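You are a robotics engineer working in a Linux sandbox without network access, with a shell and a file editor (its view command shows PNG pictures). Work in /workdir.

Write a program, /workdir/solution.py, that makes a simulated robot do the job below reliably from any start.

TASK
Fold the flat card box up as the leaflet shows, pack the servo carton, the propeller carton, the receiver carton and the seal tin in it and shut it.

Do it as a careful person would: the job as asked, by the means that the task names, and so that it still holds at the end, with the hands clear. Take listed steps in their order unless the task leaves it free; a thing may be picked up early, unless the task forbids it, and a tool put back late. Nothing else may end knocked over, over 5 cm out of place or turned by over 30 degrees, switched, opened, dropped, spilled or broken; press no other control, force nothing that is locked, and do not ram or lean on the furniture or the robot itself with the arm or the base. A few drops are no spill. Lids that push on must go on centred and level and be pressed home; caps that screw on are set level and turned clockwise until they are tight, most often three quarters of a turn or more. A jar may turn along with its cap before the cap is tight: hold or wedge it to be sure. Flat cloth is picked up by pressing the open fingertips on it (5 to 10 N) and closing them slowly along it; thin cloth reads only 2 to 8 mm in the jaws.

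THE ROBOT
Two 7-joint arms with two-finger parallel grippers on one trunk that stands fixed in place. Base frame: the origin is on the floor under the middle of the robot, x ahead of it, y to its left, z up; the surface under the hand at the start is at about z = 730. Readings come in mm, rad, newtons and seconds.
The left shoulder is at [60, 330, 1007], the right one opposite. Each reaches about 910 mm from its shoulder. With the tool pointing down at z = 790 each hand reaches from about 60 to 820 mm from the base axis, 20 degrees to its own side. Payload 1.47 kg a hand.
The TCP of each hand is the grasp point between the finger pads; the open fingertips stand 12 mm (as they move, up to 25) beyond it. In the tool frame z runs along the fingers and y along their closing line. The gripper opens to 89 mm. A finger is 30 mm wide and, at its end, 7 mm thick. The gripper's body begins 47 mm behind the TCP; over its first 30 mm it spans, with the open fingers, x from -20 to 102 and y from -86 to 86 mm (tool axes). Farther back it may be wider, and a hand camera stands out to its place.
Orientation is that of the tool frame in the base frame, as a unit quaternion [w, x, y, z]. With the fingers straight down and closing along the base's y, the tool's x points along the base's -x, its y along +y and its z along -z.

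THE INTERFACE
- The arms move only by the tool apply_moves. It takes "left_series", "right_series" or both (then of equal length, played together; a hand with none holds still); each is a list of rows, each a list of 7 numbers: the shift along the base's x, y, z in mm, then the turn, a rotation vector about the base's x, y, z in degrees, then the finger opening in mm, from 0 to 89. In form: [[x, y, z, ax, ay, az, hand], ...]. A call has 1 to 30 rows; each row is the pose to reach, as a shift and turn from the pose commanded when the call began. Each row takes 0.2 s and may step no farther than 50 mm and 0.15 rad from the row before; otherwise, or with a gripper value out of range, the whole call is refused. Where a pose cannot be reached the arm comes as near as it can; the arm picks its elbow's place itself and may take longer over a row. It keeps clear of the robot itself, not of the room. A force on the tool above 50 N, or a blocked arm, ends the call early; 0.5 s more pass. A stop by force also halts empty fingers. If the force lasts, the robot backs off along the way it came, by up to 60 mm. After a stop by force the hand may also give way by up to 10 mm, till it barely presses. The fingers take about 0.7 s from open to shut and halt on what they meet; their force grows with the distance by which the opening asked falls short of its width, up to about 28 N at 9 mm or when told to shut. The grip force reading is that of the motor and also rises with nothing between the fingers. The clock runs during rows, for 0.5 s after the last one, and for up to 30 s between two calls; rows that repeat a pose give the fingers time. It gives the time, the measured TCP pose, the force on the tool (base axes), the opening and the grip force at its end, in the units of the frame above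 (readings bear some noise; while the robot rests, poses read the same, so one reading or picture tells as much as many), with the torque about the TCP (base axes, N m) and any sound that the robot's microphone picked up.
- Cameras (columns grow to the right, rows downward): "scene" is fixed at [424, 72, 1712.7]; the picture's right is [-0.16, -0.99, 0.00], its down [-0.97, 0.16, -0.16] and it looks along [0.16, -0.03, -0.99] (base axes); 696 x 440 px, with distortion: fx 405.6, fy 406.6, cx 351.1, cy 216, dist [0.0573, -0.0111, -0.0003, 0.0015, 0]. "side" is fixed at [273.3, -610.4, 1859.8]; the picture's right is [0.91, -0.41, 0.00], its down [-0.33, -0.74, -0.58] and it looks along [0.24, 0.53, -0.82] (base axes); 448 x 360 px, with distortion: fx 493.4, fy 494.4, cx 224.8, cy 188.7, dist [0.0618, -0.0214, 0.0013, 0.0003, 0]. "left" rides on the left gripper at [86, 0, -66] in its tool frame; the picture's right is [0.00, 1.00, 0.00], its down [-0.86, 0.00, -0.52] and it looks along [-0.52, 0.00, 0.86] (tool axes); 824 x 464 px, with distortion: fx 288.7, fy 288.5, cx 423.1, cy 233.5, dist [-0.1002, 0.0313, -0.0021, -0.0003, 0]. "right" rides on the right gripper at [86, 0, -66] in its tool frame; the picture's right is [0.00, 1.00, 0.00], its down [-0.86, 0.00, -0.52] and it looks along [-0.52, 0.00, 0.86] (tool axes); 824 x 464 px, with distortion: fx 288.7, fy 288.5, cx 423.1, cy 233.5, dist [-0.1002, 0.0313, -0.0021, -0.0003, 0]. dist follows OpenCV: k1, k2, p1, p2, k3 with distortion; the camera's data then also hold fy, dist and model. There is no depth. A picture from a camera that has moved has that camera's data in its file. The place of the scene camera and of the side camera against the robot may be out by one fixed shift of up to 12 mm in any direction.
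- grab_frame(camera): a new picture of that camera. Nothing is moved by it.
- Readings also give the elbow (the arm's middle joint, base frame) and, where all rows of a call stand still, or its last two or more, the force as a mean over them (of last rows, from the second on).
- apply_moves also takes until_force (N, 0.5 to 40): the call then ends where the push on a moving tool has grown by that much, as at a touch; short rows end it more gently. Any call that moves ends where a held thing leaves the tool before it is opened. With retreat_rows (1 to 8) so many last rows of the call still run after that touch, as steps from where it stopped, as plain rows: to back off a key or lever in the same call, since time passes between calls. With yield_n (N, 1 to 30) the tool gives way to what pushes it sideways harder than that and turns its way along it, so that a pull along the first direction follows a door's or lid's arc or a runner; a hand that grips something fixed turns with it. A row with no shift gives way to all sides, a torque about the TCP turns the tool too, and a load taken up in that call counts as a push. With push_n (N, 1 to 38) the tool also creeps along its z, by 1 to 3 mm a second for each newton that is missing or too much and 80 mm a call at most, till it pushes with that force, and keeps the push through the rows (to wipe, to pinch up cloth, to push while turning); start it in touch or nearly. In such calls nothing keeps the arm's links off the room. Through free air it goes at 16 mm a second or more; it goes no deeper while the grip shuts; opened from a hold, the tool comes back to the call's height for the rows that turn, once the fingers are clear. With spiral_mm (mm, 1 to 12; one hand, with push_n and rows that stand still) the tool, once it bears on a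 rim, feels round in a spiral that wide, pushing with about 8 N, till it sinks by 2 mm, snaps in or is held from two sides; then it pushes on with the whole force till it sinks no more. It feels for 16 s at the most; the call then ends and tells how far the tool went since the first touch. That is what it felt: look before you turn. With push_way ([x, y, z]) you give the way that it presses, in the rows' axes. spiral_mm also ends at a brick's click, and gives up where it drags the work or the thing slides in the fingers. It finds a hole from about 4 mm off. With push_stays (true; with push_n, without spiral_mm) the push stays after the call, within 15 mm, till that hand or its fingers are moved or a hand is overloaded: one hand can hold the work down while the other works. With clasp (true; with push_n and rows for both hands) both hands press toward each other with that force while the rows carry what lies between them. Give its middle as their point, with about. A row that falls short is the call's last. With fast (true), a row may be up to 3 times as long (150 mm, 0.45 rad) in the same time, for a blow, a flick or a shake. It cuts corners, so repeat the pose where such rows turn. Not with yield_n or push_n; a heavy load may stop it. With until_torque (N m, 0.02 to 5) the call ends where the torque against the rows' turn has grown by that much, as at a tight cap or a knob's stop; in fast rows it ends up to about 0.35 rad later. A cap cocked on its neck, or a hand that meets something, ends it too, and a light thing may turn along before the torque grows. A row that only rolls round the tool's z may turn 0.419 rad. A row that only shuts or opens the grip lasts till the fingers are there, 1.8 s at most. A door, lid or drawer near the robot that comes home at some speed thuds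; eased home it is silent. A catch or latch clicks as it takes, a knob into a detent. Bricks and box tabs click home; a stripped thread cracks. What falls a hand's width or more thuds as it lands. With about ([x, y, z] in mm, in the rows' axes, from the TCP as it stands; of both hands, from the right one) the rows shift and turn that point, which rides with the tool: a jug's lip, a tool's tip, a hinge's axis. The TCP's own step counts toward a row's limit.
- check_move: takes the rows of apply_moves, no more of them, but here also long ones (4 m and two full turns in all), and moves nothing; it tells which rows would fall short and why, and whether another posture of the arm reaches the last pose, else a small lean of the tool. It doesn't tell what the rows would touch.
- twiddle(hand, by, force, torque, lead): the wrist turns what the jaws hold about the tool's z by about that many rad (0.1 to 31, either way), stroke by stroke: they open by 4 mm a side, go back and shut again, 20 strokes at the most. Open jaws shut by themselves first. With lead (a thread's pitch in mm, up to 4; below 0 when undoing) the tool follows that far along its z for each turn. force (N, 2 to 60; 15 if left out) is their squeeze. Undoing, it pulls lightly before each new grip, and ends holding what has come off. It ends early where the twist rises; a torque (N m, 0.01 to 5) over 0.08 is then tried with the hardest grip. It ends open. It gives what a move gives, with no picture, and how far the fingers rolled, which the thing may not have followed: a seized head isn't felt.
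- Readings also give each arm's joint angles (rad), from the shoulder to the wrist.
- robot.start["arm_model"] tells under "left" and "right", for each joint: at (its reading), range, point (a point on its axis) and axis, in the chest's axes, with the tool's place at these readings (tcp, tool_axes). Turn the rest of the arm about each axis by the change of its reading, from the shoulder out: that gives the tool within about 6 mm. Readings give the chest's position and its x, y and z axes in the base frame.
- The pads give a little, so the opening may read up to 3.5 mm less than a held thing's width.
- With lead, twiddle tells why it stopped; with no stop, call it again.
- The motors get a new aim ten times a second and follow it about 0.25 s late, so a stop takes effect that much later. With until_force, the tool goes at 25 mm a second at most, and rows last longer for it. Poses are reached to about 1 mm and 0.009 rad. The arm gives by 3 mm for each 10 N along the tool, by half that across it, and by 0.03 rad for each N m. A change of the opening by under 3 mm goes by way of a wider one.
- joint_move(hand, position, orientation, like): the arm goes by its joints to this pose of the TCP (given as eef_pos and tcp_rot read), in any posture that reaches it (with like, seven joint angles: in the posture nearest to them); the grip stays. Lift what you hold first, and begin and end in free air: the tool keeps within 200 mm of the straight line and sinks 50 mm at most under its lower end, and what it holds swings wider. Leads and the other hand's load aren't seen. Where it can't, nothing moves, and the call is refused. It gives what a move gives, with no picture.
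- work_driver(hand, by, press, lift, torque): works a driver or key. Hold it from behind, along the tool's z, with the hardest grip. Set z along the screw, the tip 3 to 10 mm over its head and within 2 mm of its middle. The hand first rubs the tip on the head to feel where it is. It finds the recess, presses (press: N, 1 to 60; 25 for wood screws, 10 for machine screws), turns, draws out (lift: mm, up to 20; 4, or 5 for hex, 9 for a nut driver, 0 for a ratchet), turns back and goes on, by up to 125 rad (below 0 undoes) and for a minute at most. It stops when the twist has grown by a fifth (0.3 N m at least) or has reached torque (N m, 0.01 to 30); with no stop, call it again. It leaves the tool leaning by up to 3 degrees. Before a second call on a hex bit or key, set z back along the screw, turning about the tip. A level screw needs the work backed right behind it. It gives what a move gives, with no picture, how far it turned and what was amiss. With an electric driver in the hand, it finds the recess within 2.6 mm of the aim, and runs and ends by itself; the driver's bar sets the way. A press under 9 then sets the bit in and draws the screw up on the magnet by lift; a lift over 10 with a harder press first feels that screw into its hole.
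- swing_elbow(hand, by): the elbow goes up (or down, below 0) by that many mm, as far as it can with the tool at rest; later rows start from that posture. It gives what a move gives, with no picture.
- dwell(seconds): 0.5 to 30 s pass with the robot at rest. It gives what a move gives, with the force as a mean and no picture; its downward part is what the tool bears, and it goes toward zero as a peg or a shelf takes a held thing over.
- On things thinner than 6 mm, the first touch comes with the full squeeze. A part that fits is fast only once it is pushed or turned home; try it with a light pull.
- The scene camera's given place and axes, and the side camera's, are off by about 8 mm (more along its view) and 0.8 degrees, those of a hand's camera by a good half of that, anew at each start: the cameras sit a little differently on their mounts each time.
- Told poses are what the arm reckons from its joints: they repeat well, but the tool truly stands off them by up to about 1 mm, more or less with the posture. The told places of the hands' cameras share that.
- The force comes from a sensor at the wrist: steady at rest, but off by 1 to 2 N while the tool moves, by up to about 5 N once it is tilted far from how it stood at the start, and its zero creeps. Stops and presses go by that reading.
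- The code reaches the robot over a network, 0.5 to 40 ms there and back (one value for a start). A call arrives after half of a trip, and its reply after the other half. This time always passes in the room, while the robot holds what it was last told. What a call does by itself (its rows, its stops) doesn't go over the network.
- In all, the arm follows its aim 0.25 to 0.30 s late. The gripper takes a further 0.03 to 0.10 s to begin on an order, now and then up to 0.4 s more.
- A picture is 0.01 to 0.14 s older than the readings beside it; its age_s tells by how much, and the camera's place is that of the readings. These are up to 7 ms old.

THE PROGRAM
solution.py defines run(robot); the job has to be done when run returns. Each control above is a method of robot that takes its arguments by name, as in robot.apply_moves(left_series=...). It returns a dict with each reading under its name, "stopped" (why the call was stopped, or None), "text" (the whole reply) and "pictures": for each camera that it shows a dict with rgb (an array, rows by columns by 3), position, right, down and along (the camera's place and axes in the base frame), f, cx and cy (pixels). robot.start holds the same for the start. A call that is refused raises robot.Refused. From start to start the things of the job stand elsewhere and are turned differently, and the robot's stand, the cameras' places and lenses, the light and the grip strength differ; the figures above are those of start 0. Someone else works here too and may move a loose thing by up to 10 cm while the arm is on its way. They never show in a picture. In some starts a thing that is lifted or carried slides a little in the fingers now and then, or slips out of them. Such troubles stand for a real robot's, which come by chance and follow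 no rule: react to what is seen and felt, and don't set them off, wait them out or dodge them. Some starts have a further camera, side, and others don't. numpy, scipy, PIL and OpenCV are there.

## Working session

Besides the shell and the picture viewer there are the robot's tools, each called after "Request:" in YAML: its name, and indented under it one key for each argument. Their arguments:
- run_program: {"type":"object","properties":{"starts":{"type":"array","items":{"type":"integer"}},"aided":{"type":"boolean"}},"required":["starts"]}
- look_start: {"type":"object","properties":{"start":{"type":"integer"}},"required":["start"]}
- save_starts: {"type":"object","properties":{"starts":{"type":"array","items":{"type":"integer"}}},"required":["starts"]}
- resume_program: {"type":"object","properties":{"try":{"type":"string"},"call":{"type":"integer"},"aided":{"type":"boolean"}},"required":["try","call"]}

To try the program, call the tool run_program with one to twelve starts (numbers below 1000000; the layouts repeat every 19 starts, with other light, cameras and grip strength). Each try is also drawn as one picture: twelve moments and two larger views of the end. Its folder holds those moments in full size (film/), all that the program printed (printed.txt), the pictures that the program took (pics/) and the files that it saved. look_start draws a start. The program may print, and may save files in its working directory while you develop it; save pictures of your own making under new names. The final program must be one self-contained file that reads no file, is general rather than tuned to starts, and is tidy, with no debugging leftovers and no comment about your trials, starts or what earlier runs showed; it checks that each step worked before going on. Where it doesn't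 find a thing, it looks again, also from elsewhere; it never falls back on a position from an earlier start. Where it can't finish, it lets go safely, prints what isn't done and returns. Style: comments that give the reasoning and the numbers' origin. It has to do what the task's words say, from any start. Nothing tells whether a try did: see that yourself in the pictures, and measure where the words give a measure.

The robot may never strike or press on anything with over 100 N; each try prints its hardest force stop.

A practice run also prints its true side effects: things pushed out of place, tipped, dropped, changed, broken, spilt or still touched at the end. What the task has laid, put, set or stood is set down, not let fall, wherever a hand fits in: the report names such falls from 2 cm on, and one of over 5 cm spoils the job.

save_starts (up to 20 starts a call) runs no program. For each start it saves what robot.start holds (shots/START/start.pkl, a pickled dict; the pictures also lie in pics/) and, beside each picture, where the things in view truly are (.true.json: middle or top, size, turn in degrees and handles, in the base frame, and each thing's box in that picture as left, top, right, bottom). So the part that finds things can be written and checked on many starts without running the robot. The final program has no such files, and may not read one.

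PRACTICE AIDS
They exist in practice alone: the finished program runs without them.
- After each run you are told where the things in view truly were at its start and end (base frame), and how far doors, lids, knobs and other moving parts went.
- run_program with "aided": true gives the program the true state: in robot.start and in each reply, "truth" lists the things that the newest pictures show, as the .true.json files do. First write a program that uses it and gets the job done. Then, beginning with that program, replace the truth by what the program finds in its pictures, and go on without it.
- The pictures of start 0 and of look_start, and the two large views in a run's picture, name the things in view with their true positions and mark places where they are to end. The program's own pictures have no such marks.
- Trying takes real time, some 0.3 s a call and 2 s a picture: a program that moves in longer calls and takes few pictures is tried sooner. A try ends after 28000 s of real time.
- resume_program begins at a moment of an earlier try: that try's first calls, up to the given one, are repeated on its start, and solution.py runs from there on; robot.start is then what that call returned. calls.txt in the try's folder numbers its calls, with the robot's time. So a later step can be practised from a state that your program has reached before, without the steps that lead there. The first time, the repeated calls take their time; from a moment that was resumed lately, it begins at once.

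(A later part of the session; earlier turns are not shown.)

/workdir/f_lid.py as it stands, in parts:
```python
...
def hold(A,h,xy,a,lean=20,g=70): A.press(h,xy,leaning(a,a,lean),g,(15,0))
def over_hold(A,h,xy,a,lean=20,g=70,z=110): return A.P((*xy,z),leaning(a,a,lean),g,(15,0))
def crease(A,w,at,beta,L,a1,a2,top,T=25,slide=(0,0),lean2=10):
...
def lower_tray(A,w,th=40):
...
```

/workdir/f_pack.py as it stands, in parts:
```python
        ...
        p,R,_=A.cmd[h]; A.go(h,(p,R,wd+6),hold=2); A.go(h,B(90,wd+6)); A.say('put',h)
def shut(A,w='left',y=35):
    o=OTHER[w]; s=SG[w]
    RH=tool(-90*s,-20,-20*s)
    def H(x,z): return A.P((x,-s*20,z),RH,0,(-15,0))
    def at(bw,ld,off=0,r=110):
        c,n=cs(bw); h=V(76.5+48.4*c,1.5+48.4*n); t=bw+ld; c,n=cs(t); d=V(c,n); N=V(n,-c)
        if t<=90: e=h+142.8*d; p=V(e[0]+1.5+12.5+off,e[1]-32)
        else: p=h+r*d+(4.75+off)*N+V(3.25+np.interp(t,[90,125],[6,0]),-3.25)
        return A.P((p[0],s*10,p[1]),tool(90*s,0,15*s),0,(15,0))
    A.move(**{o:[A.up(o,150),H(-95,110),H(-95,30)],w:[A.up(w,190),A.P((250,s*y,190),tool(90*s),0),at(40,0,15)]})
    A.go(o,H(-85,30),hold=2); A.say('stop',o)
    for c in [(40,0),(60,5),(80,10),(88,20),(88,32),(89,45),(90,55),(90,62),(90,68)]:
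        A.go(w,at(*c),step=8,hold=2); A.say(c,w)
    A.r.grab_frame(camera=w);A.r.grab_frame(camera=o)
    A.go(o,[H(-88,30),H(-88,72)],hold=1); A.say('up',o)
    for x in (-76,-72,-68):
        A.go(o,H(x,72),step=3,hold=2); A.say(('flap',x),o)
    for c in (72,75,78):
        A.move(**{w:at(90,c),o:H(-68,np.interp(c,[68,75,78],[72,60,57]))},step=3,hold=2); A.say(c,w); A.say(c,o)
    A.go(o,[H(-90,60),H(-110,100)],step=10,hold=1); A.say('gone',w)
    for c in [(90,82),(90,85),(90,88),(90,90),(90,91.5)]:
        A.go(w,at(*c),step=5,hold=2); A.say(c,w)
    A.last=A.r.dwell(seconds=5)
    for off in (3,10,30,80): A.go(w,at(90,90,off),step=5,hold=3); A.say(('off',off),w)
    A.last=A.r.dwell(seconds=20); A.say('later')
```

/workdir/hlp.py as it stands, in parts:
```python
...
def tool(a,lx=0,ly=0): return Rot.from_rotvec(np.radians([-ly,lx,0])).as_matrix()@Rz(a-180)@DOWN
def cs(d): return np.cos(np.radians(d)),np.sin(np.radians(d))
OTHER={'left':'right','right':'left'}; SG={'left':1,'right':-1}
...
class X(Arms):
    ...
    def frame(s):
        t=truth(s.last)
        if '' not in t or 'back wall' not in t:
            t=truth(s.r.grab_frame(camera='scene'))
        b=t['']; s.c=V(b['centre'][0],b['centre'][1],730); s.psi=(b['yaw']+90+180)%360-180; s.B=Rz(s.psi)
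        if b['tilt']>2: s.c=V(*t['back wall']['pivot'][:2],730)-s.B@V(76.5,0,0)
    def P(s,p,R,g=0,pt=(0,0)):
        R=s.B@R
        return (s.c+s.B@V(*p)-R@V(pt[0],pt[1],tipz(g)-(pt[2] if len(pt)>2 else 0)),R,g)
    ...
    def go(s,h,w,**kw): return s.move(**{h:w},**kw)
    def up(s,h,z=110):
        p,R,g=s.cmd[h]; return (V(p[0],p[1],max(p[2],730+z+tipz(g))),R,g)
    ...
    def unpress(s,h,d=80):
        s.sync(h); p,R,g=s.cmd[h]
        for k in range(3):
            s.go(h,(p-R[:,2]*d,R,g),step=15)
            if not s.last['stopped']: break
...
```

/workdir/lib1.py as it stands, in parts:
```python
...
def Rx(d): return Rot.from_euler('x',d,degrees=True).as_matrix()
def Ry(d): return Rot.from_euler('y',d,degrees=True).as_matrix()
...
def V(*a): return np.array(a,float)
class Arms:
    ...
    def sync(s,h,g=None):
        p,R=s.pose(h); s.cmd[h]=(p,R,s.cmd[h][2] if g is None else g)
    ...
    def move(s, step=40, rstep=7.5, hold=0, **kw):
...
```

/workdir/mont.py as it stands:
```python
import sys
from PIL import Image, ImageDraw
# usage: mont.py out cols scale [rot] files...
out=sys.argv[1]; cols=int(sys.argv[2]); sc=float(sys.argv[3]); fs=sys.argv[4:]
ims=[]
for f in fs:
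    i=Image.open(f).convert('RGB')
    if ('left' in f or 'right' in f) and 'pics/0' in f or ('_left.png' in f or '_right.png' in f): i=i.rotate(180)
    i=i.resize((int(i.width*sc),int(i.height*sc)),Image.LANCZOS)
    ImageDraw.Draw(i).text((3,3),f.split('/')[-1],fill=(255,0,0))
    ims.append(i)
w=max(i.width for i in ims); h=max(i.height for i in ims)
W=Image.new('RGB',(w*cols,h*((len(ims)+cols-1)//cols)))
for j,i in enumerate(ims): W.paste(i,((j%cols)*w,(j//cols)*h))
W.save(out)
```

Request:
resume_program:
  try: "025_start0"
  call: 200
  aided: true

```text
start 0: the program ran to its end; ended at 710 s after 62 calls; force stops 0; side effects: spares box lid is still touched; picture: runs/027_start0/film.png
truly, at the start (base frame, mm): flat card box middle [508.0, 117.0, 731.0], turned -85.0 degrees; servo carton middle [469.0, -164.0, 740.0], turned -42.0 degrees; flat card box inside top [510.0, 117.0, 733.0], turned -85.0 degrees; propeller carton middle [607.0, -109.0, 739.0], turned -103.0 degrees; receiver carton middle [793.0, -35.0, 739.0], turned 106.0 degrees; seal tin middle [678.0, -80.0, 739.0], turned 170.0 degrees; flat card box left side middle [498.0, 225.0, 731.0], turned to 0.0 degrees (shut 90.0, open 0.0); flat card box left front ear middle [396.0, 216.0, 731.0], turned to -0.0 degrees (shut 90.0, open 0.0); flat card box left back ear middle [598.0, 234.0, 731.0], turned to 0.0 degrees (shut 90.0, open 0.0); flat card box front wall middle [408.0, 108.0, 731.0], turned to -0.0 degrees (shut 90.0, open 0.0); blue test plug middle [537.0, 367.0, 736.0], turned 90.0 degrees; flat card box back wall middle [608.0, 126.0, 731.0], turned to -0.0 degrees (shut 90.0, open 0.0); flat card box wall top middle [380.0, 106.0, 731.0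], turned to -0.0 degrees (shut 90.0, open 0.0); blue test lead middle [442.0, 391.0, 733.0]; flat card box inner wall middle [353.0, 103.0, 731.0], turned to 0.0 degrees (shut 90.0, open 0.0); blue test plug middle [537.0, 413.0, 736.0], turned 90.0 degrees
truly, at the end (base frame, mm): flat card box middle [419.0, 111.0, 731.0], turned -82.0 degrees; servo carton middle [387.0, 139.0, 743.0], turned 7.0 degrees; flat card box inside top [421.0, 111.0, 733.0], turned -82.0 degrees; propeller carton middle [445.0, 150.0, 742.0], turned -83.0 degrees; receiver carton middle [793.0, -35.0, 739.0], turned 106.0 degrees; seal tin middle [455.0, 81.0, 742.0], turned 178.0 degrees; flat card box lid flap middle [377.0, 105.0, 842.0], turned to 102.4 degrees (shut 90.0, open 0.0); flat card box lid middle [443.0, 114.0, 820.0], turned to 63.1 degrees (shut 90.0, open 0.0); flat card box wall top middle [346.0, 101.0, 780.0], turned to 81.9 degrees (shut 90.0, open 0.0); flat card box right front ear middle [354.0, 46.0, 756.0], turned to 89.6 degrees (shut 90.0, open 0.0); flat card box front wall middle [343.0, 100.0, 756.0], turned to 89.5 degrees (shut 90.0, open 0.0); flat card box inner wall middle [350.0, 101.0, 757.0], turned to 97.1 degrees (shut 90.0, open 0.0); flat card box left lid wing middle [419.0, 189.0, 806.0], turned to 97.3 degrees (shut 90.0, open 0.0); flat card box right lid wing middle [440.0, 35.0, 806.0], turned to 95.4 degrees (shut 90.0, open 0.0); flat card box left front ear middle [339.0, 155.0, 756.0], turned to 89.6 degrees (shut 90.0, open 0.0); flat card box right side middle [430.0, 27.0, 756.0], turned to 89.3 degrees (shut 90.0, open 0.0)
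truly, parts that move: flat card box left side turns from 90 (shut) to 0 (open) degrees: 0 at the start, 0 to 90.1 on the way, 90 at the end; flat card box left front ear turns from 90 (shut) to 0 (open) degrees: -0 at the start, -0 to 89.6 on the way, 89.6 at the end; flat card box left back ear turns from 90 (shut) to 0 (open) degrees: 0 at the start, 0 to 86.1 on the way, 86.1 at the end; flat card box front wall turns from 90 (shut) to 0 (open) degrees: -0 at the start, -0 to 89.5 on the way, 89.5 at the end; flat card box back wall turns from 90 (shut) to 0 (open) degrees: -0 at the start, -0 to 39 on the way, 39 at the end; flat card box wall top turns from 90 (shut) to 0 (open) degrees: -0 at the start, -0 to 81.9 on the way, 81.9 at the end; flat card box inner wall turns from 90 (shut) to 0 (open) degrees: 0 at the start, 0 to 97.2 on the way, 97.1 at the end; flat card box right back ear turns from 90 (shut) to 0 (open) degrees: 87.8 at the start, 87.8 to 87.8 on the way, 87.8 at the end
6.0 t1 FL=103 LID=29 LW=97 RW=95 RS=89
(89, 45) [  8.1  -3.7 132.4] [ 2.  -1.2  1.9] [419, 111, 731] 7.0 t0 FL=103 LID=43 RW=95 LW=97 RS=89
(90, 55) [ -7.8  -4.2 116.8] [ 1.6 -0.7  1.4] [419, 111, 731] 8.0 t0 FL=103 LID=55 RW=95 LW=97 RS=89
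(90, 62) [-14.9  -3.7 106. ] [ 2.3 -1.3  1.6] [419, 111, 731] 8.0 t0 FL=103 LID=61 LW=97 RW=95 RS=89
(90, 68) [-20.6  -3.7  95.7] [ 1.5 -1.3  1.4] [419, 111, 731] 8.0 t0 FL=103 LID=68 LW=97 RW=95 RS=89
up [-87.5 -34.   67.1] [ 0.3 -0.   0.4] [419, 111, 731] 8.0 t0 FL=103 LID=68 LW=97 RW=95 RS=89
('flap', -76) [-75.2 -33.9  66.6] [0.2 0.1 0.3] [419, 111, 731] 8.0 t0 FL=103 LID=68 RW=95 LW=97 RS=89
('flap', -72) [-70.8 -33.4  66.8] [0.2 0.  0.4] [419, 111, 731] 8.0 t0 FL=103 LID=68 RW=95 LW=97 RS=89
('flap', -68) [-67.4 -33.3  67. ] [-0.4  0.1  0.2] [419, 111, 731] 8.0 t0 FL=103 LID=68 RW=95 LW=97 RS=89
72 [-23.   -4.3  88.5] [ 1.7 -1.   1.8] [419, 111, 731] 8.0 t0 FL=107 LID=72 RW=95 LW=97 RS=89
72 [-66.9 -34.1  60.3] [-0.3 -0.1  0.4] [419, 111, 731] 8.0 t0 FL=107 LID=72 RW=95 LW=97 RS=89
75 [-25.   -4.1  83.8] [ 2.4 -1.4  2.4] [419, 111, 731] 8.0 t0 FL=110 LID=74 RW=95 LW=97 RS=89
75 [-67.  -33.7  57.2] [-1.4 -1.7  5. ] [419, 111, 731] 8.0 t0 FL=110 LID=74 RW=95 LW=97 RS=89
78 [-25.9  -3.7  78.6] [ 2.7 -1.4  3.9] [419, 111, 731] 8.0 t0 FL=115 LID=77 RW=95 LW=97 RS=89
78 [-66.8 -33.6  56.9] [-2.9 -3.7 10.1] [419, 111, 731] 8.0 t0 FL=115 LID=77 RW=95 LW=97 RS=89
gone [-26.6  -3.6  77.6] [ 1.5 -1.4  1.3] [419, 111, 731] 8.0 t0 LID=78 FL=103 LW=97 RW=95 LS=90
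(90, 82) [-28.8  -4.1  70. ] [ 1.3 -1.2  1.4] [419, 111, 731] 8.0 t0 LID=82 FL=102 LW=97 RW=95 LS=90
(90, 85) [-29.6  -3.8  63.9] [ 1.8 -1.6  1.5] [419, 111, 731] 8.0 t0 LID=85 FL=102 LW=97 RW=95 LS=90
(90, 88) [-30.2  -3.6  58.5] [ 1.2 -1.2  1.8] [419, 111, 731] 8.0 t0 LID=88 FL=102 LW=97 RW=95 LS=90
(90, 90) [-30.2  -3.7  54.9] [ 1.5 -1.   1.4] [419, 111, 731] 8.0 t0 LID=89 FL=102 LW=97 RW=95 LS=90
(90, 91.5) [-30.   -3.7  52.3] [ 1.8 -1.1  2. ] [419, 111, 731] 8.0 t0 LID=91 FL=102 LW=97 RW=95 LS=90
('off', 3) [-30.   -3.6  57.8] [ 1.4 -1.4  1.1] [419, 111, 731] 8.0 t0 LID=88 FL=102 LW=97 RW=95 LS=90
('off', 10) [-30.2  -3.7  64.7] [ 1.  -1.2  1.4] [419, 111, 731] 8.0 t0 LID=86 FL=102 LW=97 RW=95 LS=90
('off', 30) [-30.3  -3.2  84.3] [ 1.6 -0.9  0.8] [419, 111, 731] 8.0 t0 FL=102 LID=80 LW=97 RW=95 LS=90
('off', 80) [-30.4  -3.6 134.7] [ 0.9 -1.   1. ] [419, 111, 731] 8.0 t0 FL=102 LID=63 LW=97 RW=95 RS=89
later [419, 111, 731] 8.0 t0 FL=102 LID=63 LW=97 RW=95 RS=89
```

```bash
cd /workdir; head -22 runs/027_start0/printed.txt; ls runs/027_start0/pics/*.png; cat runs/027_start0/calls.txt | sed -n '222,264p' | tr '\n' ';'; python3 mont.py pics/m.png 2 0.8 runs/027_start0/pics/*.png
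```

```text
servo carton 40.0 27.7 [-0.1  0.1  0.2]
weight [-0.4  0.1  0. ]
touch -0.3827719105487404
put [-27.4  32.5  99.8] [ 0.1  0.3 -0.3] [418, 107, 731] 4.0 t0 LS=90 RS=89 BW=39 LW=97
propeller carton 47.2 27.5 [-0.1  0.2  0.4]
weight [-0.5  0.1  0.2]
touch 0.1568487858376102
put [ 30.9  35.4 100.2] [-0.1  0.1  0. ] [418, 107, 731] 4.0 t0 LS=90 BW=39 LW=97
seal tin 44.4 27.7 [-0.2  0.2  0.2]
weight [-0.5  0.1  0. ]
touch -0.23275825703012742
put [ 30.6 -34.7  99.8] [ 0.2  0.1 -0.2] [418, 107, 731] 4.0 t0 RS=89 BW=39 RW=95 LS=90
stop [-83.9 -34.   24.9] [0.1 0.1 0.2] [422, 108, 731] 5.0 t0 FL=87 LID=-1 RS=89 RW=95 LW=97
(40, 0) [238.1  -4.3  97.6] [ 3.2 -1.1  2.3] [421, 108, 731] 5.0 t0 FL=98 RS=89 RW=95 LW=97
(60, 5) [175.4  -4.1 144.6] [ 1.5 -1.3  0.9] [421, 108, 731] 5.0 t0 FL=103 LID=2 RS=89 RW=95 LW=97
(80, 10) [ 98.8  -4.3 163.6] [ 1.6 -1.   0.8] [421, 108, 731] 5.0 t0 FL=103 LID=6 LW=97 RW=95 RS=89
(88, 20) [ 55.6  -4.3 156.9] [ 2.5 -0.8  1. ] [421, 108, 732] 5.0 t0 FL=103 LID=17 LW=97 RW=95 RS=89
(88, 32) [ 31.8  -3.9 147.9] [ 2.2 -1.2  0.9] [421, 109, 733] 6.0 t1 FL=103 LID=29 LW=97 RW=95 RS=89
(89, 45) [  8.1  -3.7 132.4] [ 2.  -1.2  1.9] [419, 111, 731] 7.0 t0 FL=103 LID=43 RW=95 LW=97 RS=89
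(90, 55) [ -7.8  -4.2 116.8] [ 1.6 -0.7  1.4] [419, 111, 731] 8.0 t0 FL=103 LID=55 RW=95 LW=97 RS=89
(90, 62) [-14.9  -3.7 106. ] [ 2.3 -1.3  1.6] [419, 111, 731] 8.0 t0 FL=103 LID=61 LW=97 RW=95 RS=89
(90, 68) [-20.6  -3.7  95.7] [ 1.5 -1.3  1.4] [419, 111, 731] 8.0 t0 FL=103 LID=68 LW=97 RW=95 RS=89
runs/027_start0/pics/276_right.png
runs/027_start0/pics/278_scene.png
runs/027_start0/pics/290_left.png
runs/027_start0/pics/291_right.png
runs/027_start0/pics/313_left.png
runs/027_start0/pics/314_right.png
222 625.6 s apply_moves;223 627.2 s apply_moves;224 628.6 s apply_moves;225 629.8 s apply_moves;226 629.8 s grab_frame;227 633.0 s apply_moves;228 633.0 s grab_frame;229 636.5 s apply_moves;230 637.7 s apply_moves;231 639.1 s apply_moves;232 642.1 s apply_moves;233 645.1 s apply_moves;234 647.2 s apply_moves;235 649.0 s apply_moves;236 651.6 s apply_moves;237 653.2 s apply_moves;238 654.5 s apply_moves;239 655.9 s apply_moves;240 656.0 s grab_frame;241 656.0 s grab_frame;242 657.4 s apply_moves;243 659.4 s apply_moves;244 660.8 s apply_moves;245 662.2 s apply_moves;246 663.7 s apply_moves;247 665.1 s apply_moves;248 666.5 s apply_moves;249 668.9 s apply_moves;250 670.3 s apply_moves;251 671.6 s apply_moves;252 673.0 s apply_moves;253 674.2 s apply_moves;254 675.4 s apply_moves;255 680.9 s dwell;256 682.5 s apply_moves;257 684.1 s apply_moves;258 686.0 s apply_moves;259 689.2 s apply_moves;260 709.8 s dwell;261 709.8 s grab_frame;262 709.9 s grab_frame;
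```

View /workdir/pics/m.png

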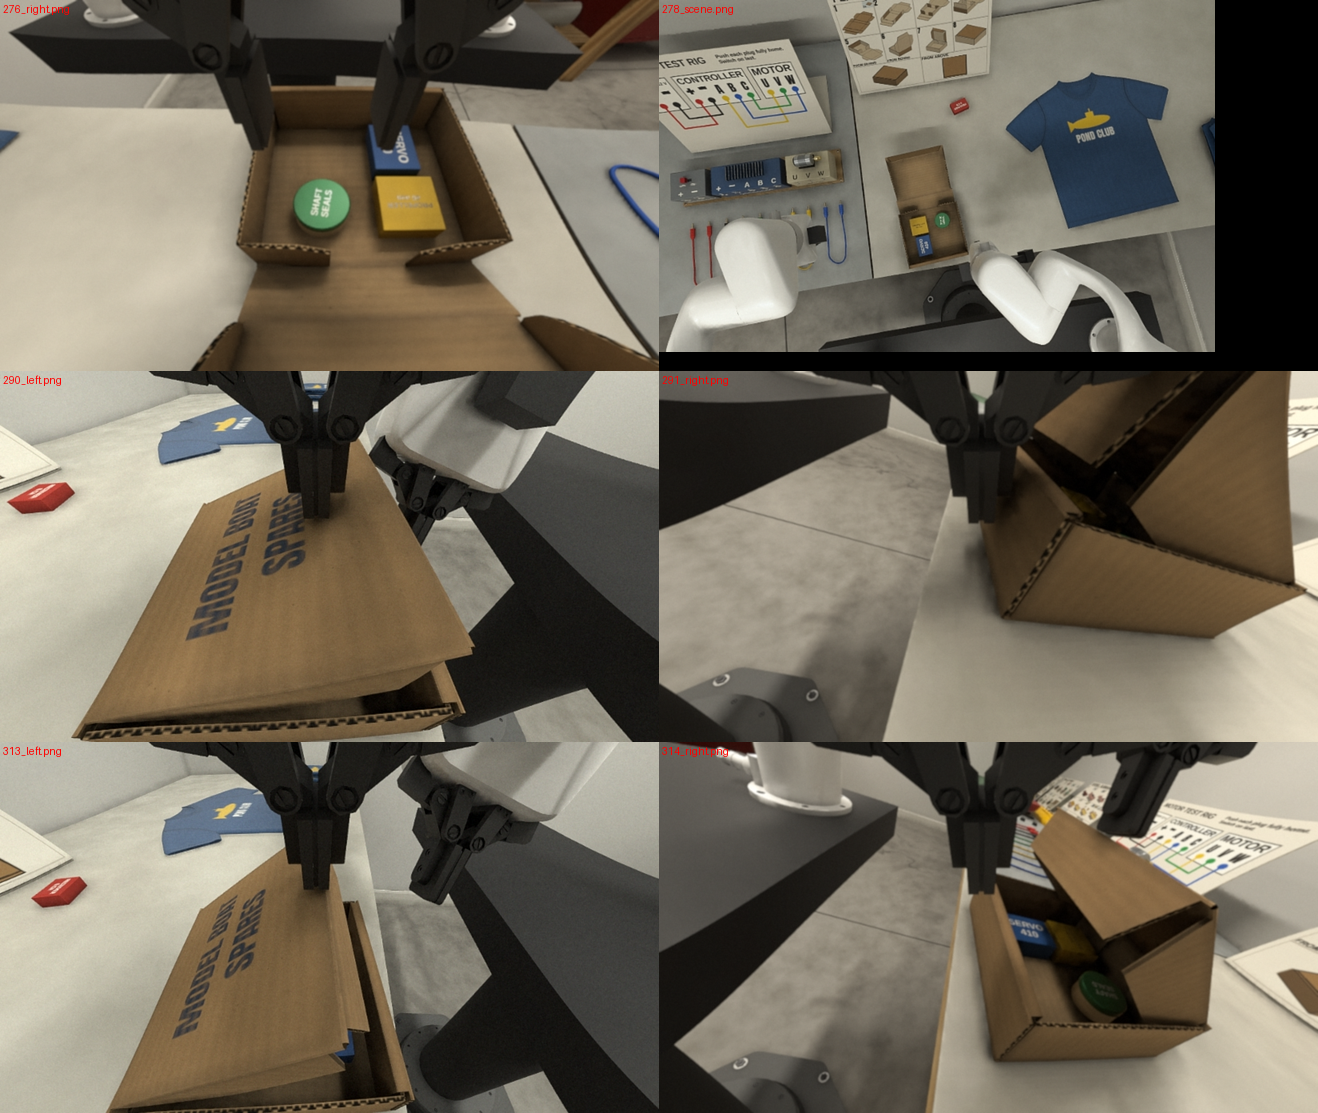

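```bash
cd /workdir; for r in 020 021 023; do echo == $r; sed -n '/^def run/,$p' runs/${r}_start0/solution.py; head -c 1500 runs/${r}_start0/printed.txt | cut -c1-120; grep -n dwell runs/${r}_start0/calls.txt | tr '\n' ' '; tail -1 runs/${r}_start0/calls.txt; done; sed -n '125,146p' runs/023_start0/calls.txt | tr '\n' ';'
```

```text
== 020
def run(robot):
    A=X(robot); A.sync('left',70); A.sync('right',21.7); A.frame(); A.hide=('LBE','RBE'); w='right'
    A.say('start',w)
    robot.grab_frame(camera='left');robot.grab_frame(camera='right')
    p,R,g=A.cmd[w]
    R=A.B@tool(-90)
    def at(z,g): return A.P((-78+g/2,0,z),tool(-90),g)
    A.go(w,at(24,26),hold=3); A.say('a',w)
    for g in (22,19,16,13,10):
        A.go(w,at(24,g),hold=3); A.say((g,A.last[w+'_gripper_width'],A.last[w+'_finger_force']),w)
    A.go(w,(A.cmd[w][0],R,0),hold=4); A.say((A.last[w+'_gripper_width'],A.last[w+'_finger_force']),w)
    robot.grab_frame(camera='left');robot.grab_frame(camera='right')
    print([k for k in A.last])
    for k in range(4):
        A.go(w,(A.cmd[w][0]+V(0,0,1.5),),hold=3); A.say((A.last[w+'_gripper_width'],A.last[w+'_finger_force']),w)
    robot.grab_frame(camera='left');robot.grab_frame(camera='right')
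start [-68.2   2.3  21.4] [3.8 2.2 3.2] [521, 116, 731] 5.0 t0 WT=98 IW=52 FW=88 LFE=90 RFE=90 RS=90 LS=90
a [-66.5  -0.8  21.5] [2.5 0.8 1.8] [521, 116, 731] 5.0 t0 WT=97 IW=52 FW=88 RFE=90 LFE=90 RS=90 LS=90
(22, 20.9, 3.3) [-68.7  -1.   20.5] [3.3 1.7 0.7] [521, 116, 731] 5.0 t0 WT=97 IW=61 FW=89 RFE=90 LFE=90 RS=90 LS=90
(19, 20.9, 3.2) [-68.9  -1.1  20.5] [4.2 1.5 0.2] [521, 116, 731] 5.0 t0 WT=97 IW=61 FW=89 RFE=90 LFE=90 RS=90 LS=90
(16, 20.4, 10.8) [-69.6  -1.4  20.7] [7.2 2.9 0. ] [520, 115, 731] 5.0 t0 WT=96 IW=63 FW=89 RFE=90 LFE=90 RS=90 LS=90
(13, 20.0, 15.7) [-69.8  -1.5  20.9] [7.2 1.3 0. ] [520, 115, 731] 5.0 t0 WT=95 IW=65 FW=89 RFE=90 LFE=90 RS=90 LS=90
(10, 18.8, 27.0) [-70.6  -1.6  20.8] [8.1 2.2 0.1] [520, 115, 731] 5.0 t0 WT=90 IW=72 FW=89 RFE=90 LFE=90 RS=90 LS=90
(17.6, 23.0) [-71.4  -1.3  21.5] [6.5 0.7 0.3] [520, 115, 731] 5.0 t0 WT=84 IW=81 FW=89 RFE=90 LFE=90 RS=90 LS=90
['stopped', 'text', 't', 'left_eef_pos', 'left_tcp_rot', 'left_contact_force', 'left_mean force', 'left_still pressing w
(16.0, 19.4) [-72.3  -1.6  21.8] [ 5.3  1.1 -1.8] [520, 115, 731] 5.0 t0 WT=79 IW=88 FW=89
18:18 65.6 s dwell 36:36 125.6 s dwell 40:40 139.6 s dwell 44:44 154.6 s dwell 55:55 178.9 s dwell 59:59 194.4 s dwell 114 285.9 s grab_frame
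== 021
def run(robot):
    A=X(robot); A.sync('left',70); A.sync('right',0); A.frame(); A.hide=('LBE','RBE'); w='right'
    A.say('start',w)
    A.go(w,(A.cmd[w][0]+V(0,0,-1.),),hold=3); A.say((A.last[w+'_gripper_width'],A.last[w+'_finger_force']),w)
    for g in (8,11,14,25):
        A.go(w,(None,None,g),hold=4); A.say((g,A.last[w+'_gripper_width'],A.last[w+'_finger_force']),w)
        print([l for l in A.last['text'].split('\n') if not l.startswith(('left_','right_','t:','chest','truth'))][:5])
    A.go(w,A.P((-85,0,70),tool(-90,-10),25),hold=2); A.say('up',w)
    robot.grab_frame(camera='left')
    A.unpress('left'); A.say('end')
start [-73.1  -1.2  22.4] [ 3.7  0.5 -3.1] [519, 115, 731] 5.0 t0 WT=71 IW=109 FW=90 RFE=90 LFE=90 RS=88 LS=88
(9.2, 17.4) [-73.1  -1.2  22.4] [ 2.  -1.5 -0.4] [519, 115, 731] 5.0 t0 WT=71 IW=109 FW=90 RFE=90 LFE=90 RS=88 LS=88
(8, 9.7, 3.3) [-73.2  -0.4  22.2] [ 2.3 -0.7 -0.3] [519, 115, 731] 5.0 t0 WT=76 IW=105 FW=90 LFE=90 RFE=90 RS=88 LS=88
["right joints allow a turn about the tool's z of: [1.222, -5.934]"]
(11, 11.6, 0.8) [-73.6   0.4  22.3] [ 1.8  0.3 -0.5] [519, 115, 731] 5.0 t0 WT=77 IW=102 FW=90 LFE=90 RFE=90 RS=89 LS=89
["right joints allow a turn about the tool's z of: [1.222, -5.934]"]
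(14, 13.6, 0.0) [-74.2   0.   22.2] [ 0.2  0.2 -0.1] [519, 115, 731] 5.0 t0 WT=77 IW=102 FW=90 LFE=90 RFE=90 RS=89 LS=89
["right joints allow a turn about the tool's z of: [1.222, -5.934]"]
(25, 24.8, 0.1) [-74.6  -0.1  22.4] [-0.1  0.1 -0.1] [519, 115, 731] 5.0 t0 WT=77 IW=102 FW=90 LFE=90 RFE=90 RS=89 LS=89
["right joints allow a turn about the tool's z of: [1.222, -5.934]"]
up [-85.8   1.8  71.4] [-0.1 -0.   0.4] [519, 115, 731] 5.0 t0 WT=77 FW=90 IW=102 LFE=90 RS=89 LS=89 RFE=90
STOP stopped in row 4 (left hand): the held thing left the tool; the commanded pose is now the measured one
end [517, 116, 731] 5.0 t0 WT=78 IW=102 FW=90 RFE=90 RS=89 LS=89
18:18 65.6 s dwell 36:36 125.6 s dwell 40:40 139.6 s dwell 44:44 154.6 s dwell 55:55 178.9 s dwell 59:59 194.4 s dwell 119 295.1 s apply_moves
== 023
def run(robot):
    A=X(robot); A.sync('left',70); A.sync('right',25); A.frame(); A.hide=('LBE','RBE','LFE','RFE','LS','RS'); w='right'
    A.go('left',A.up('left',150))
    A.go(w,[A.P((-73,0,70),tool(-90),0),A.P((-73,0,55),tool(-90),0)],hold=2)
    A.go(w,A.P((-73,0,44),tool(-90),0),step=2,hold=3); A.say('seat',w)
    print([l for l in A.last['text'].split('\n') if not l.startswith(('left_','right_','t:','chest','truth'))][:5])
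    A.last=robot.dwell(seconds=15)
    A.go(w,[A.P((-73,0,70),tool(-90),0),A.P((-73,0,70),tool(-90),30)],hold=2); A.say('seated',w)
    A.go(w,A.P((-73,0,15),tool(-90),30)); A.go(w,(None,None,0),hold=2); A.say('pinch',w)
    p,R,g=A.cmd[w]
    A.go(w,[(p+V(0,0,2),),(p+V(0,0,2)+A.B@V(-110,0,0),),(p+A.B@V(-110,0,0),)],step=10,hold=2); A.say('drag',w)
    A.go(w,(None,None,30),hold=2); A.go(w,A.up(w)); A.frame()
    A.go('left',over_hold(A,'left',(205,58),70)); hold(A,'left',(205,58),70)
    tip_tray(A,'right')
    A.go(w,[A.up(w,190),A.P((0,-150,190),tool(0)),A.P((205,-150,150),tool(90))])
    crease(A,'right',(205,-79.5),-90,39.5,90,0,168)
    robot.grab_frame(camera='left');robot.grab_frame(camera='right')
seat [-71.1   0.4  51.3] [-1.6 -4.1 11.3] [518, 116, 731] 5.0 t0 WT=81 IW=98 FW=90 click, click
["right joints allow a turn about the tool's z of: [1.222, -5.934]", 'heard: click, click']
seated [-73.1   0.   69.5] [-0.1  0.2  0. ] [517, 117, 732] 5.0 t0 WT=81 IW=98 FW=90
pinch [-73.    0.   15.5] [-0.1  0.2  0.1] [517, 117, 732] 5.0 t0 WT=82 IW=99 FW=90
drag [-182.5    0.3   15.7] [-0.1  0.2 -0. ] [408, 108, 732] 5.0 t0 WT=82 IW=99 FW=90
press [-0.9  1.8 10.5] [-4.6  2.2 21.6]
in [-85.6 -45.8  32.4] [-6.7 -1.4  2.4] [412, 107, 732] 5.0 t0 WT=82 FW=90 IW=97
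15 [-69.8 -45.4  71. ] [-6.7 -2.4  2.8] [414, 107, 752] 5.0 t15 WT=82 FW=90 LID=1 IW=97 BW=14
30 [-43.6 -45.1 105.2] [-5.  -1.8  3.7] [422, 108, 770] 5.0 t30 WT=82 FW=90 IW=97 BW=30
45 [-11.5 -44.8 132.2] [-3.2 -1.2  3.3] [434, 109, 787] 5.0 t45 WT=82 FW=90 IW=97 LID=1 BW=44
60 [ 26.6 -44.8 149.9] [-2.3 -0.8  4.2] [451, 110, 798] 5.0 t61 FW=90 WT=82 IW=97 BW=61
75 [ 67.9 -44.4 157.9] [-1.   0.2  5. ] [470, 112, 806] 5.0 t76 FW=90 IW=97 WT=82 BW=76
90 [108.5 -44.3 155.8] [-1.  -0.   6.3] [490, 114, 808] 5.0 t91 FW=90 IW=97 WT=82 BW=91
set [-56.8 -44.7 131.4] [-0.4  0.1  0.4] [430, 108, 781] 5.0 t40 FW=90 WT=82 IW=97 BW=40
edge 0.3 1.6 [ 205.1 -135.3    0.3] [-2.7 -6.6  2.7] [430, 108, 781] 5.0 t40 BW=40
in [ 205.3 -135.2    0.3] [ -5.3 -11.4   5.9] [430, 108, 781] 5.0 t40 BW=40
s1 [ 207.3 -129.7   19.6] [ -2.  -13.6   1.8] [431, 108, 781] 6.0 t40 RW=29 LW=1 BW=40
rel [ 204.5 -146.1   34.7] [-0.2  0.2  0.1] [431, 108, 781] 6
18:18 65.6 s dwell 36:36 125.6 s dwell 40:40 139.6 s dwell 44:44 154.6 s dwell 55:55 178.9 s dwell 59:59 194.4 s dwell 123:123 315.6 s dwell 142:142 369.5 s dwell 155:155 428.9 s dwell 158 431.4 s grab_frame
125 318.3 s apply_moves;126 319.7 s apply_moves;127 323.5 s apply_moves;128 324.9 s apply_moves;129 326.1 s apply_moves;130 328.6 s apply_moves;131 330.2 s apply_moves;132 332.0 s apply_moves;133 333.4 s apply_moves;134 334.9 s apply_moves;135 337.1 s apply_moves;136 339.1 s apply_moves;137 341.1 s apply_moves;138 343.0 s apply_moves;139 345.0 s apply_moves;140 347.0 s apply_moves;141 349.0 s apply_moves;142 369.5 s dwell;143 372.9 s apply_moves;144 379.4 s apply_moves;145 381.4 s apply_moves;146 383.2 s apply_moves;
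```

```bash
cd /workdir; python3 - <<'E'
s=open('f_pack.py').read()
s=s[:s.index('def shut')]+'''def shut(A,w='left'):
    o=OTHER[w]; s=SG[w]
    RH=Rx(20*s)@Ry(-20)@tool(-90*s); RL=Rx(-15*s)@tool(90*s)
    def H(x,z,y=0): return A.P((x,y,z),RH,0,(15,3.25*np.sign(RH[0,1]),3.25))
    def end(bw,ld,r):
        c,n=cs(bw); h=V(76.5+48.4*c,1.5+48.4*n); c,n=cs(bw+ld); return h+r*V(c,n),V(n,-c)
    def at(bw,ld,off=0,r=110):
        t=bw+ld; p,N=end(bw,ld,r); p=p+(4.75+off)*N
        R=Ry(np.interp(t,[40,90],[40,15]))@RL
        return A.P((p[0],-s*5,p[1]),R,0,(15,-3.25*np.sign(R[0,1]),3.25))
    def fl(ld,th,r=28):
        e,_=end(90,ld,142.8); c,n=cs(90+ld+th); p=e+r*V(c,n)+4.75*V(n,-c)
        return H(p[0],max(p[1],59),-s*20)
    A.move(**{o:[A.up(o,150),H(-100,110),H(-100,30)],w:[A.up(w,200),A.P((280,s*35,200),tool(90*s),0),at(40,0,60),at(40,0,15)]})
    A.go(o,H(-82.5,30),hold=2); A.say('stop',o)
    for c in [(40,0),(60,2),(80,6),(90,15),(90,30),(90,42)]:
        A.go(w,at(*c),step=8,hold=2); A.say(c,w)
    A.go(o,[H(-135,30),H(-135,140,-s*20)],hold=1); A.say('up',o)
    A.go(w,[at(90,52,0,100),at(90,62,0,90)],step=8,hold=2); A.say(62,w)
    A.r.grab_frame(camera=w);A.r.grab_frame(camera=o)
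    A.go(o,[fl(62,t) for t in range(20,61,10)],step=8,hold=2); A.say('flap',o)
    A.go(o,[fl(62,t) for t in range(70,101,10)],step=8,hold=2); A.say('flap',o)
    for c in (68,72,75,78):
        A.move(**{w:at(90,c,0,90),o:fl(c,105)},step=3,hold=2); A.say(c,w); A.say(c,o)
    A.r.grab_frame(camera=w);A.r.grab_frame(camera=o)
    A.go(o,[H(-90,62,-s*20),H(-130,100,-s*60)],step=10,hold=1); A.say('gone',w)
    for c in [82,85,88,90,91.5]:
        A.go(w,at(90,c,0,110),step=5,hold=2); A.say(c,w)
    A.last=A.r.dwell(seconds=15)
    for off in (3,10,30,80): A.go(w,at(90,90,off),step=5,hold=3); A.say(('off',off),w)
    A.last=A.r.dwell(seconds=20); A.say('later')
'''
open('f_pack.py','w').write(s)
E
cat > exp.py <<'E'
def run(robot):
    A=X(robot); A.sync('left',70); A.sync('right',0); A.frame(); A.hide=('LBE','RBE','LFE','RFE','LS','RS','FW','WT','IW'); w='right'
    say=A.say; A.say=lambda t,h=None: t in ('over','set') and say(t,h)
    A.go(w,[A.up(w,190),A.P((0,-150,190),tool(0)),A.P((205,-150,150),tool(90))])
    crease(A,'right',(205,-79.5),-90,39.5,90,0,140)
    A.go(w,[A.up(w,90),over_hold(A,w,(170,-150),-90,25,60),over_hold(A,w,(170,-75),-90,25,60)]); 
    hold(A,w,(170,-48),-90,25,60)
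    A.unpress('left'); w='left'
    A.go(w,[A.up(w,130),A.P((205,170,130),tool(30),0),A.P((205,150,130),tool(-90),0)])
    crease(A,w,(185,79.5),90,39.5,-90,0,140)
    A.go(w,[A.up(w,90),A.P((330,60,110),tool(0),0)])
    crease(A,w,(267.7,-10),0,39.8,0,90,115,slide=(0,50),lean2=0); A.say=say
    A.go(w,A.up(w,150)); A.unpress('right',110); A.frame()
    A.move(right=A.P((100,-220,150),tool(-90)),left=A.P((100,100,180),tool(0)))
    lower_tray(A,'left'); A.frame(); A.hide=('LFE','RFE','FW','WT','IW','LBE','RBE'); A.say('down')
    A.go('right',[A.P((-90,-150,150),tool(-90),0)])
    shut(A,'left')
    robot.grab_frame(camera='left');robot.grab_frame(camera='right')
E
cat lib1.py hlp.py f_lid.py f_pack.py exp.py > solution.py
```

```text
(no output)
```

Request:
resume_program:
  try: "023_start0"
  call: 143
  aided: true

```text
start 0: the program crashed; ended at 577 s after 58 calls; force stops 0; side effects: none; picture: runs/028_start0/film.png
truly, at the start (base frame, mm): flat card box middle [508.0, 117.0, 731.0], turned -85.0 degrees; servo carton middle [469.0, -164.0, 740.0], turned -42.0 degrees; flat card box inside top [510.0, 117.0, 733.0], turned -85.0 degrees; propeller carton middle [607.0, -109.0, 739.0], turned -103.0 degrees; receiver carton middle [793.0, -35.0, 739.0], turned 106.0 degrees; seal tin middle [678.0, -80.0, 739.0], turned 170.0 degrees; flat card box left side middle [498.0, 225.0, 731.0], turned to 0.0 degrees (shut 90.0, open 0.0); flat card box left front ear middle [396.0, 216.0, 731.0], turned to -0.0 degrees (shut 90.0, open 0.0); flat card box left back ear middle [598.0, 234.0, 731.0], turned to 0.0 degrees (shut 90.0, open 0.0); flat card box front wall middle [408.0, 108.0, 731.0], turned to -0.0 degrees (shut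 90.0, open 0.0); blue test plug middle [537.0, 367.0, 736.0], turned 90.0 degrees; flat card box back wall middle [608.0, 126.0, 731.0], turned to -0.0 degrees (shut 90.0, open 0.0); flat card box wall top middle [380.0, 106.0, 731.0], turned to -0.0 degrees (shut 90.0, open 0.0); blue test lead middle [442.0, 391.0, 733.0]; flat card box inner wall middle [353.0, 103.0, 731.0], turned to 0.0 degrees (shut 90.0, open 0.0); blue test plug middle [537.0, 413.0, 736.0], turned 90.0 degrees
truly, at the end (base frame, mm): flat card box middle [420.0, 110.0, 731.0], turned -85.0 degrees; servo carton middle [469.0, -164.0, 740.0], turned -42.0 degrees; flat card box inside top [422.0, 110.0, 733.0], turned -85.0 degrees; propeller carton middle [607.0, -109.0, 739.0], turned -103.0 degrees; receiver carton middle [793.0, -35.0, 739.0], turned 106.0 degrees; seal tin middle [678.0, -80.0, 739.0], turned 170.0 degrees; flat card box left side middle [413.0, 194.0, 756.0], turned to 90.1 degrees (shut 90.0, open 0.0); flat card box wall top middle [347.0, 104.0, 780.0], turned to 81.9 degrees (shut 90.0, open 0.0); flat card box inner wall middle [351.0, 104.0, 757.0], turned to 97.2 degrees (shut 90.0, open 0.0); flat card box front wall middle [344.0, 104.0, 756.0], turned to 89.5 degrees (shut 90.0, open 0.0); flat card box left back ear middle [490.0, 173.0, 755.0], turned to 86.0 degrees (shut 90.0, open 0.0); flat card box right front ear middle [351.0, 49.0, 756.0], turned to 89.6 degrees (shut 90.0, open 0.0); flat card box right side middle [427.0, 26.0, 756.0], turned to 88.8 degrees (shut 90.0, open 0.0); flat card box back wall middle [515.0, 118.0, 747.0], turned to 38.5 degrees (shut 90.0, open 0.0); flat card box right back ear middle [499.0, 59.0, 756.0], turned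 to 87.9 degrees (shut 90.0, open 0.0); flat card box left lid wing middle [575.0, 206.0, 822.0], turned to 79.2 degrees (shut 90.0, open 0.0)
truly, parts that move: flat card box left side turns from 90 (shut) to 0 (open) degrees: 0 at the start, 0 to 90.1 on the way, 90.1 at the end; flat card box left front ear turns from 90 (shut) to 0 (open) degrees: -0 at the start, -0 to -0 on the way, -0 at the end; flat card box left back ear turns from 90 (shut) to 0 (open) degrees: 0 at the start, 0 to 90.1 on the way, 86 at the end; flat card box front wall turns from 90 (shut) to 0 (open) degrees: -0 at the start, -0 to 90.5 on the way, 89.5 at the end; flat card box back wall turns from 90 (shut) to 0 (open) degrees: -0 at the start, -0.1 to 90.6 on the way, 38.5 at the end; flat card box wall top turns from 90 (shut) to 0 (open) degrees: -0 at the start, -0 to 81.9 on the way, 81.9 at the end; flat card box inner wall turns from 90 (shut) to 0 (open) degrees: 0 at the start, 0 to 101.5 on the way, 97.2 at the end; flat card box right front ear turns from 90 (shut) to 0 (open) degrees: 89.6 at the start, 89.6 to 90.8 on the way, 89.6 at the end
over [206.6 -67.5  20.2] [-0.3 -4.5  1.4] [432, 107, 781] 6.0 t40 RW=132 LW=1 BW=40
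set [ 206.  -110.9   28.7] [ 0.   0.3 -0.1] [432, 107, 781] 6.0 t40 RW=79 LW=1 BW=40
press [-2.7 -4.7  9.2] [-6.5 -7.7 21.2]
STOP stopped in row 4 (left hand): the held thing left the tool; the commanded pose is now the measured one
over [183.9  66.8  21.1] [1.  3.2 1.7] [436, 113, 781] 4.0 t40 LW=132 RW=79 BW=40
set [183.5 111.1  28.9] [ 1.1 -0.9  0.3] [437, 113, 781] 4.0 t40 LW=79 RW=79 BW=40
over [257.2  39.7  28.7] [ 1.1 -1.5  0.3] [437, 113, 781] 4.0 t40 RW=79 LW=79 BW=40
set [289.8  39.   28.3] [ 1.2 -1.2  0.4] [437, 113, 781] 4.0 t40 RW=78 BW=40 LW=79
STOP stopped in row 4 (right hand): the held thing left the tool; the commanded pose is now the measured one
pinch [24.6 83.3 72.8] [ 0.9 -0.9  1. ] [436, 111, 779] 4.0 t38 BW=39 LW=79
30 [12.5 82.5 62.8] [ 1.  -1.2  0.6] [428, 110, 768] 4.0 t28 BW=39 LW=79
20 [ 2.5 82.8 51. ] [ 1.5 -1.3  0.6] [423, 109, 756] 4.0 t18 BW=38 LW=79
10 [-4.9 83.1 37.7] [ 1.2 -0.9  0.6] [420, 110, 743] 4.0 t8 BW=38 RW=78
0 [-8.5 82.9 24.6] [ 2.3 -0.6  8.3] [420, 110, 732] 5.0 t0 BW=38 RW=78
down [-37.3  83.5  98.4] [ 1.4 -0.6  0.6] [420, 110, 731] 5.0 t0 RW=78 BW=38
down [420, 110, 731] 5.0 t0 LS=90 RW=78 BW=38 RS=89
Traceback (most recent call last):
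  File "solution.py", line 289, in run
    shut(A,'left')
    ~~~~^^^^^^^^^^
  File "solution.py", line 255, in shut
    A.move(**{o:[A.up(o,150),H(-100,110),H(-100,30)],w:[A.up(w,200),A.P((280,s*35,200),tool(90*s),0),at(40,0,60),at(40,0,15)]})
    ~~~~~~^^^^^^^^^^^^^^^^^^^^^^^^^^^^^^^^^^^^^^^^^^^^^^^^^^^^^^^^^^^^^^^^^^^^^^^^^^^^^^^^^^^^^^^^^^^^^^^^^^^^^^^^^^^^^^^^^^^^^
  File "solution.py", line 62, in move
    w=T[h][i]; w=tuple(w)+(None,)*(3-len(w))
      ~~~~^^^
IndexError: list index out of range
```

```bash
cd /workdir; sed -i 's/{o:\[A.up(o,150),H(-100,110),H(-100,30)\]/{o:[A.up(o,150),H(-100,110),H(-100,60),H(-100,30)]/' f_pack.py; tail -2 runs/028_start0/calls.txt
cat > exp.py <<'E'
def run(robot):
    A=X(robot); A.sync('left',30); A.sync('right',0); A.frame(); A.hide=('LFE','RFE','FW','WT','IW','LBE','RBE')
    shut(A,'left')
    robot.grab_frame(camera='left');robot.grab_frame(camera='right')
E
cat lib1.py hlp.py f_lid.py f_pack.py exp.py > solution.py
```

```text
200 575.3 s apply_moves
201 576.9 s apply_moves
```

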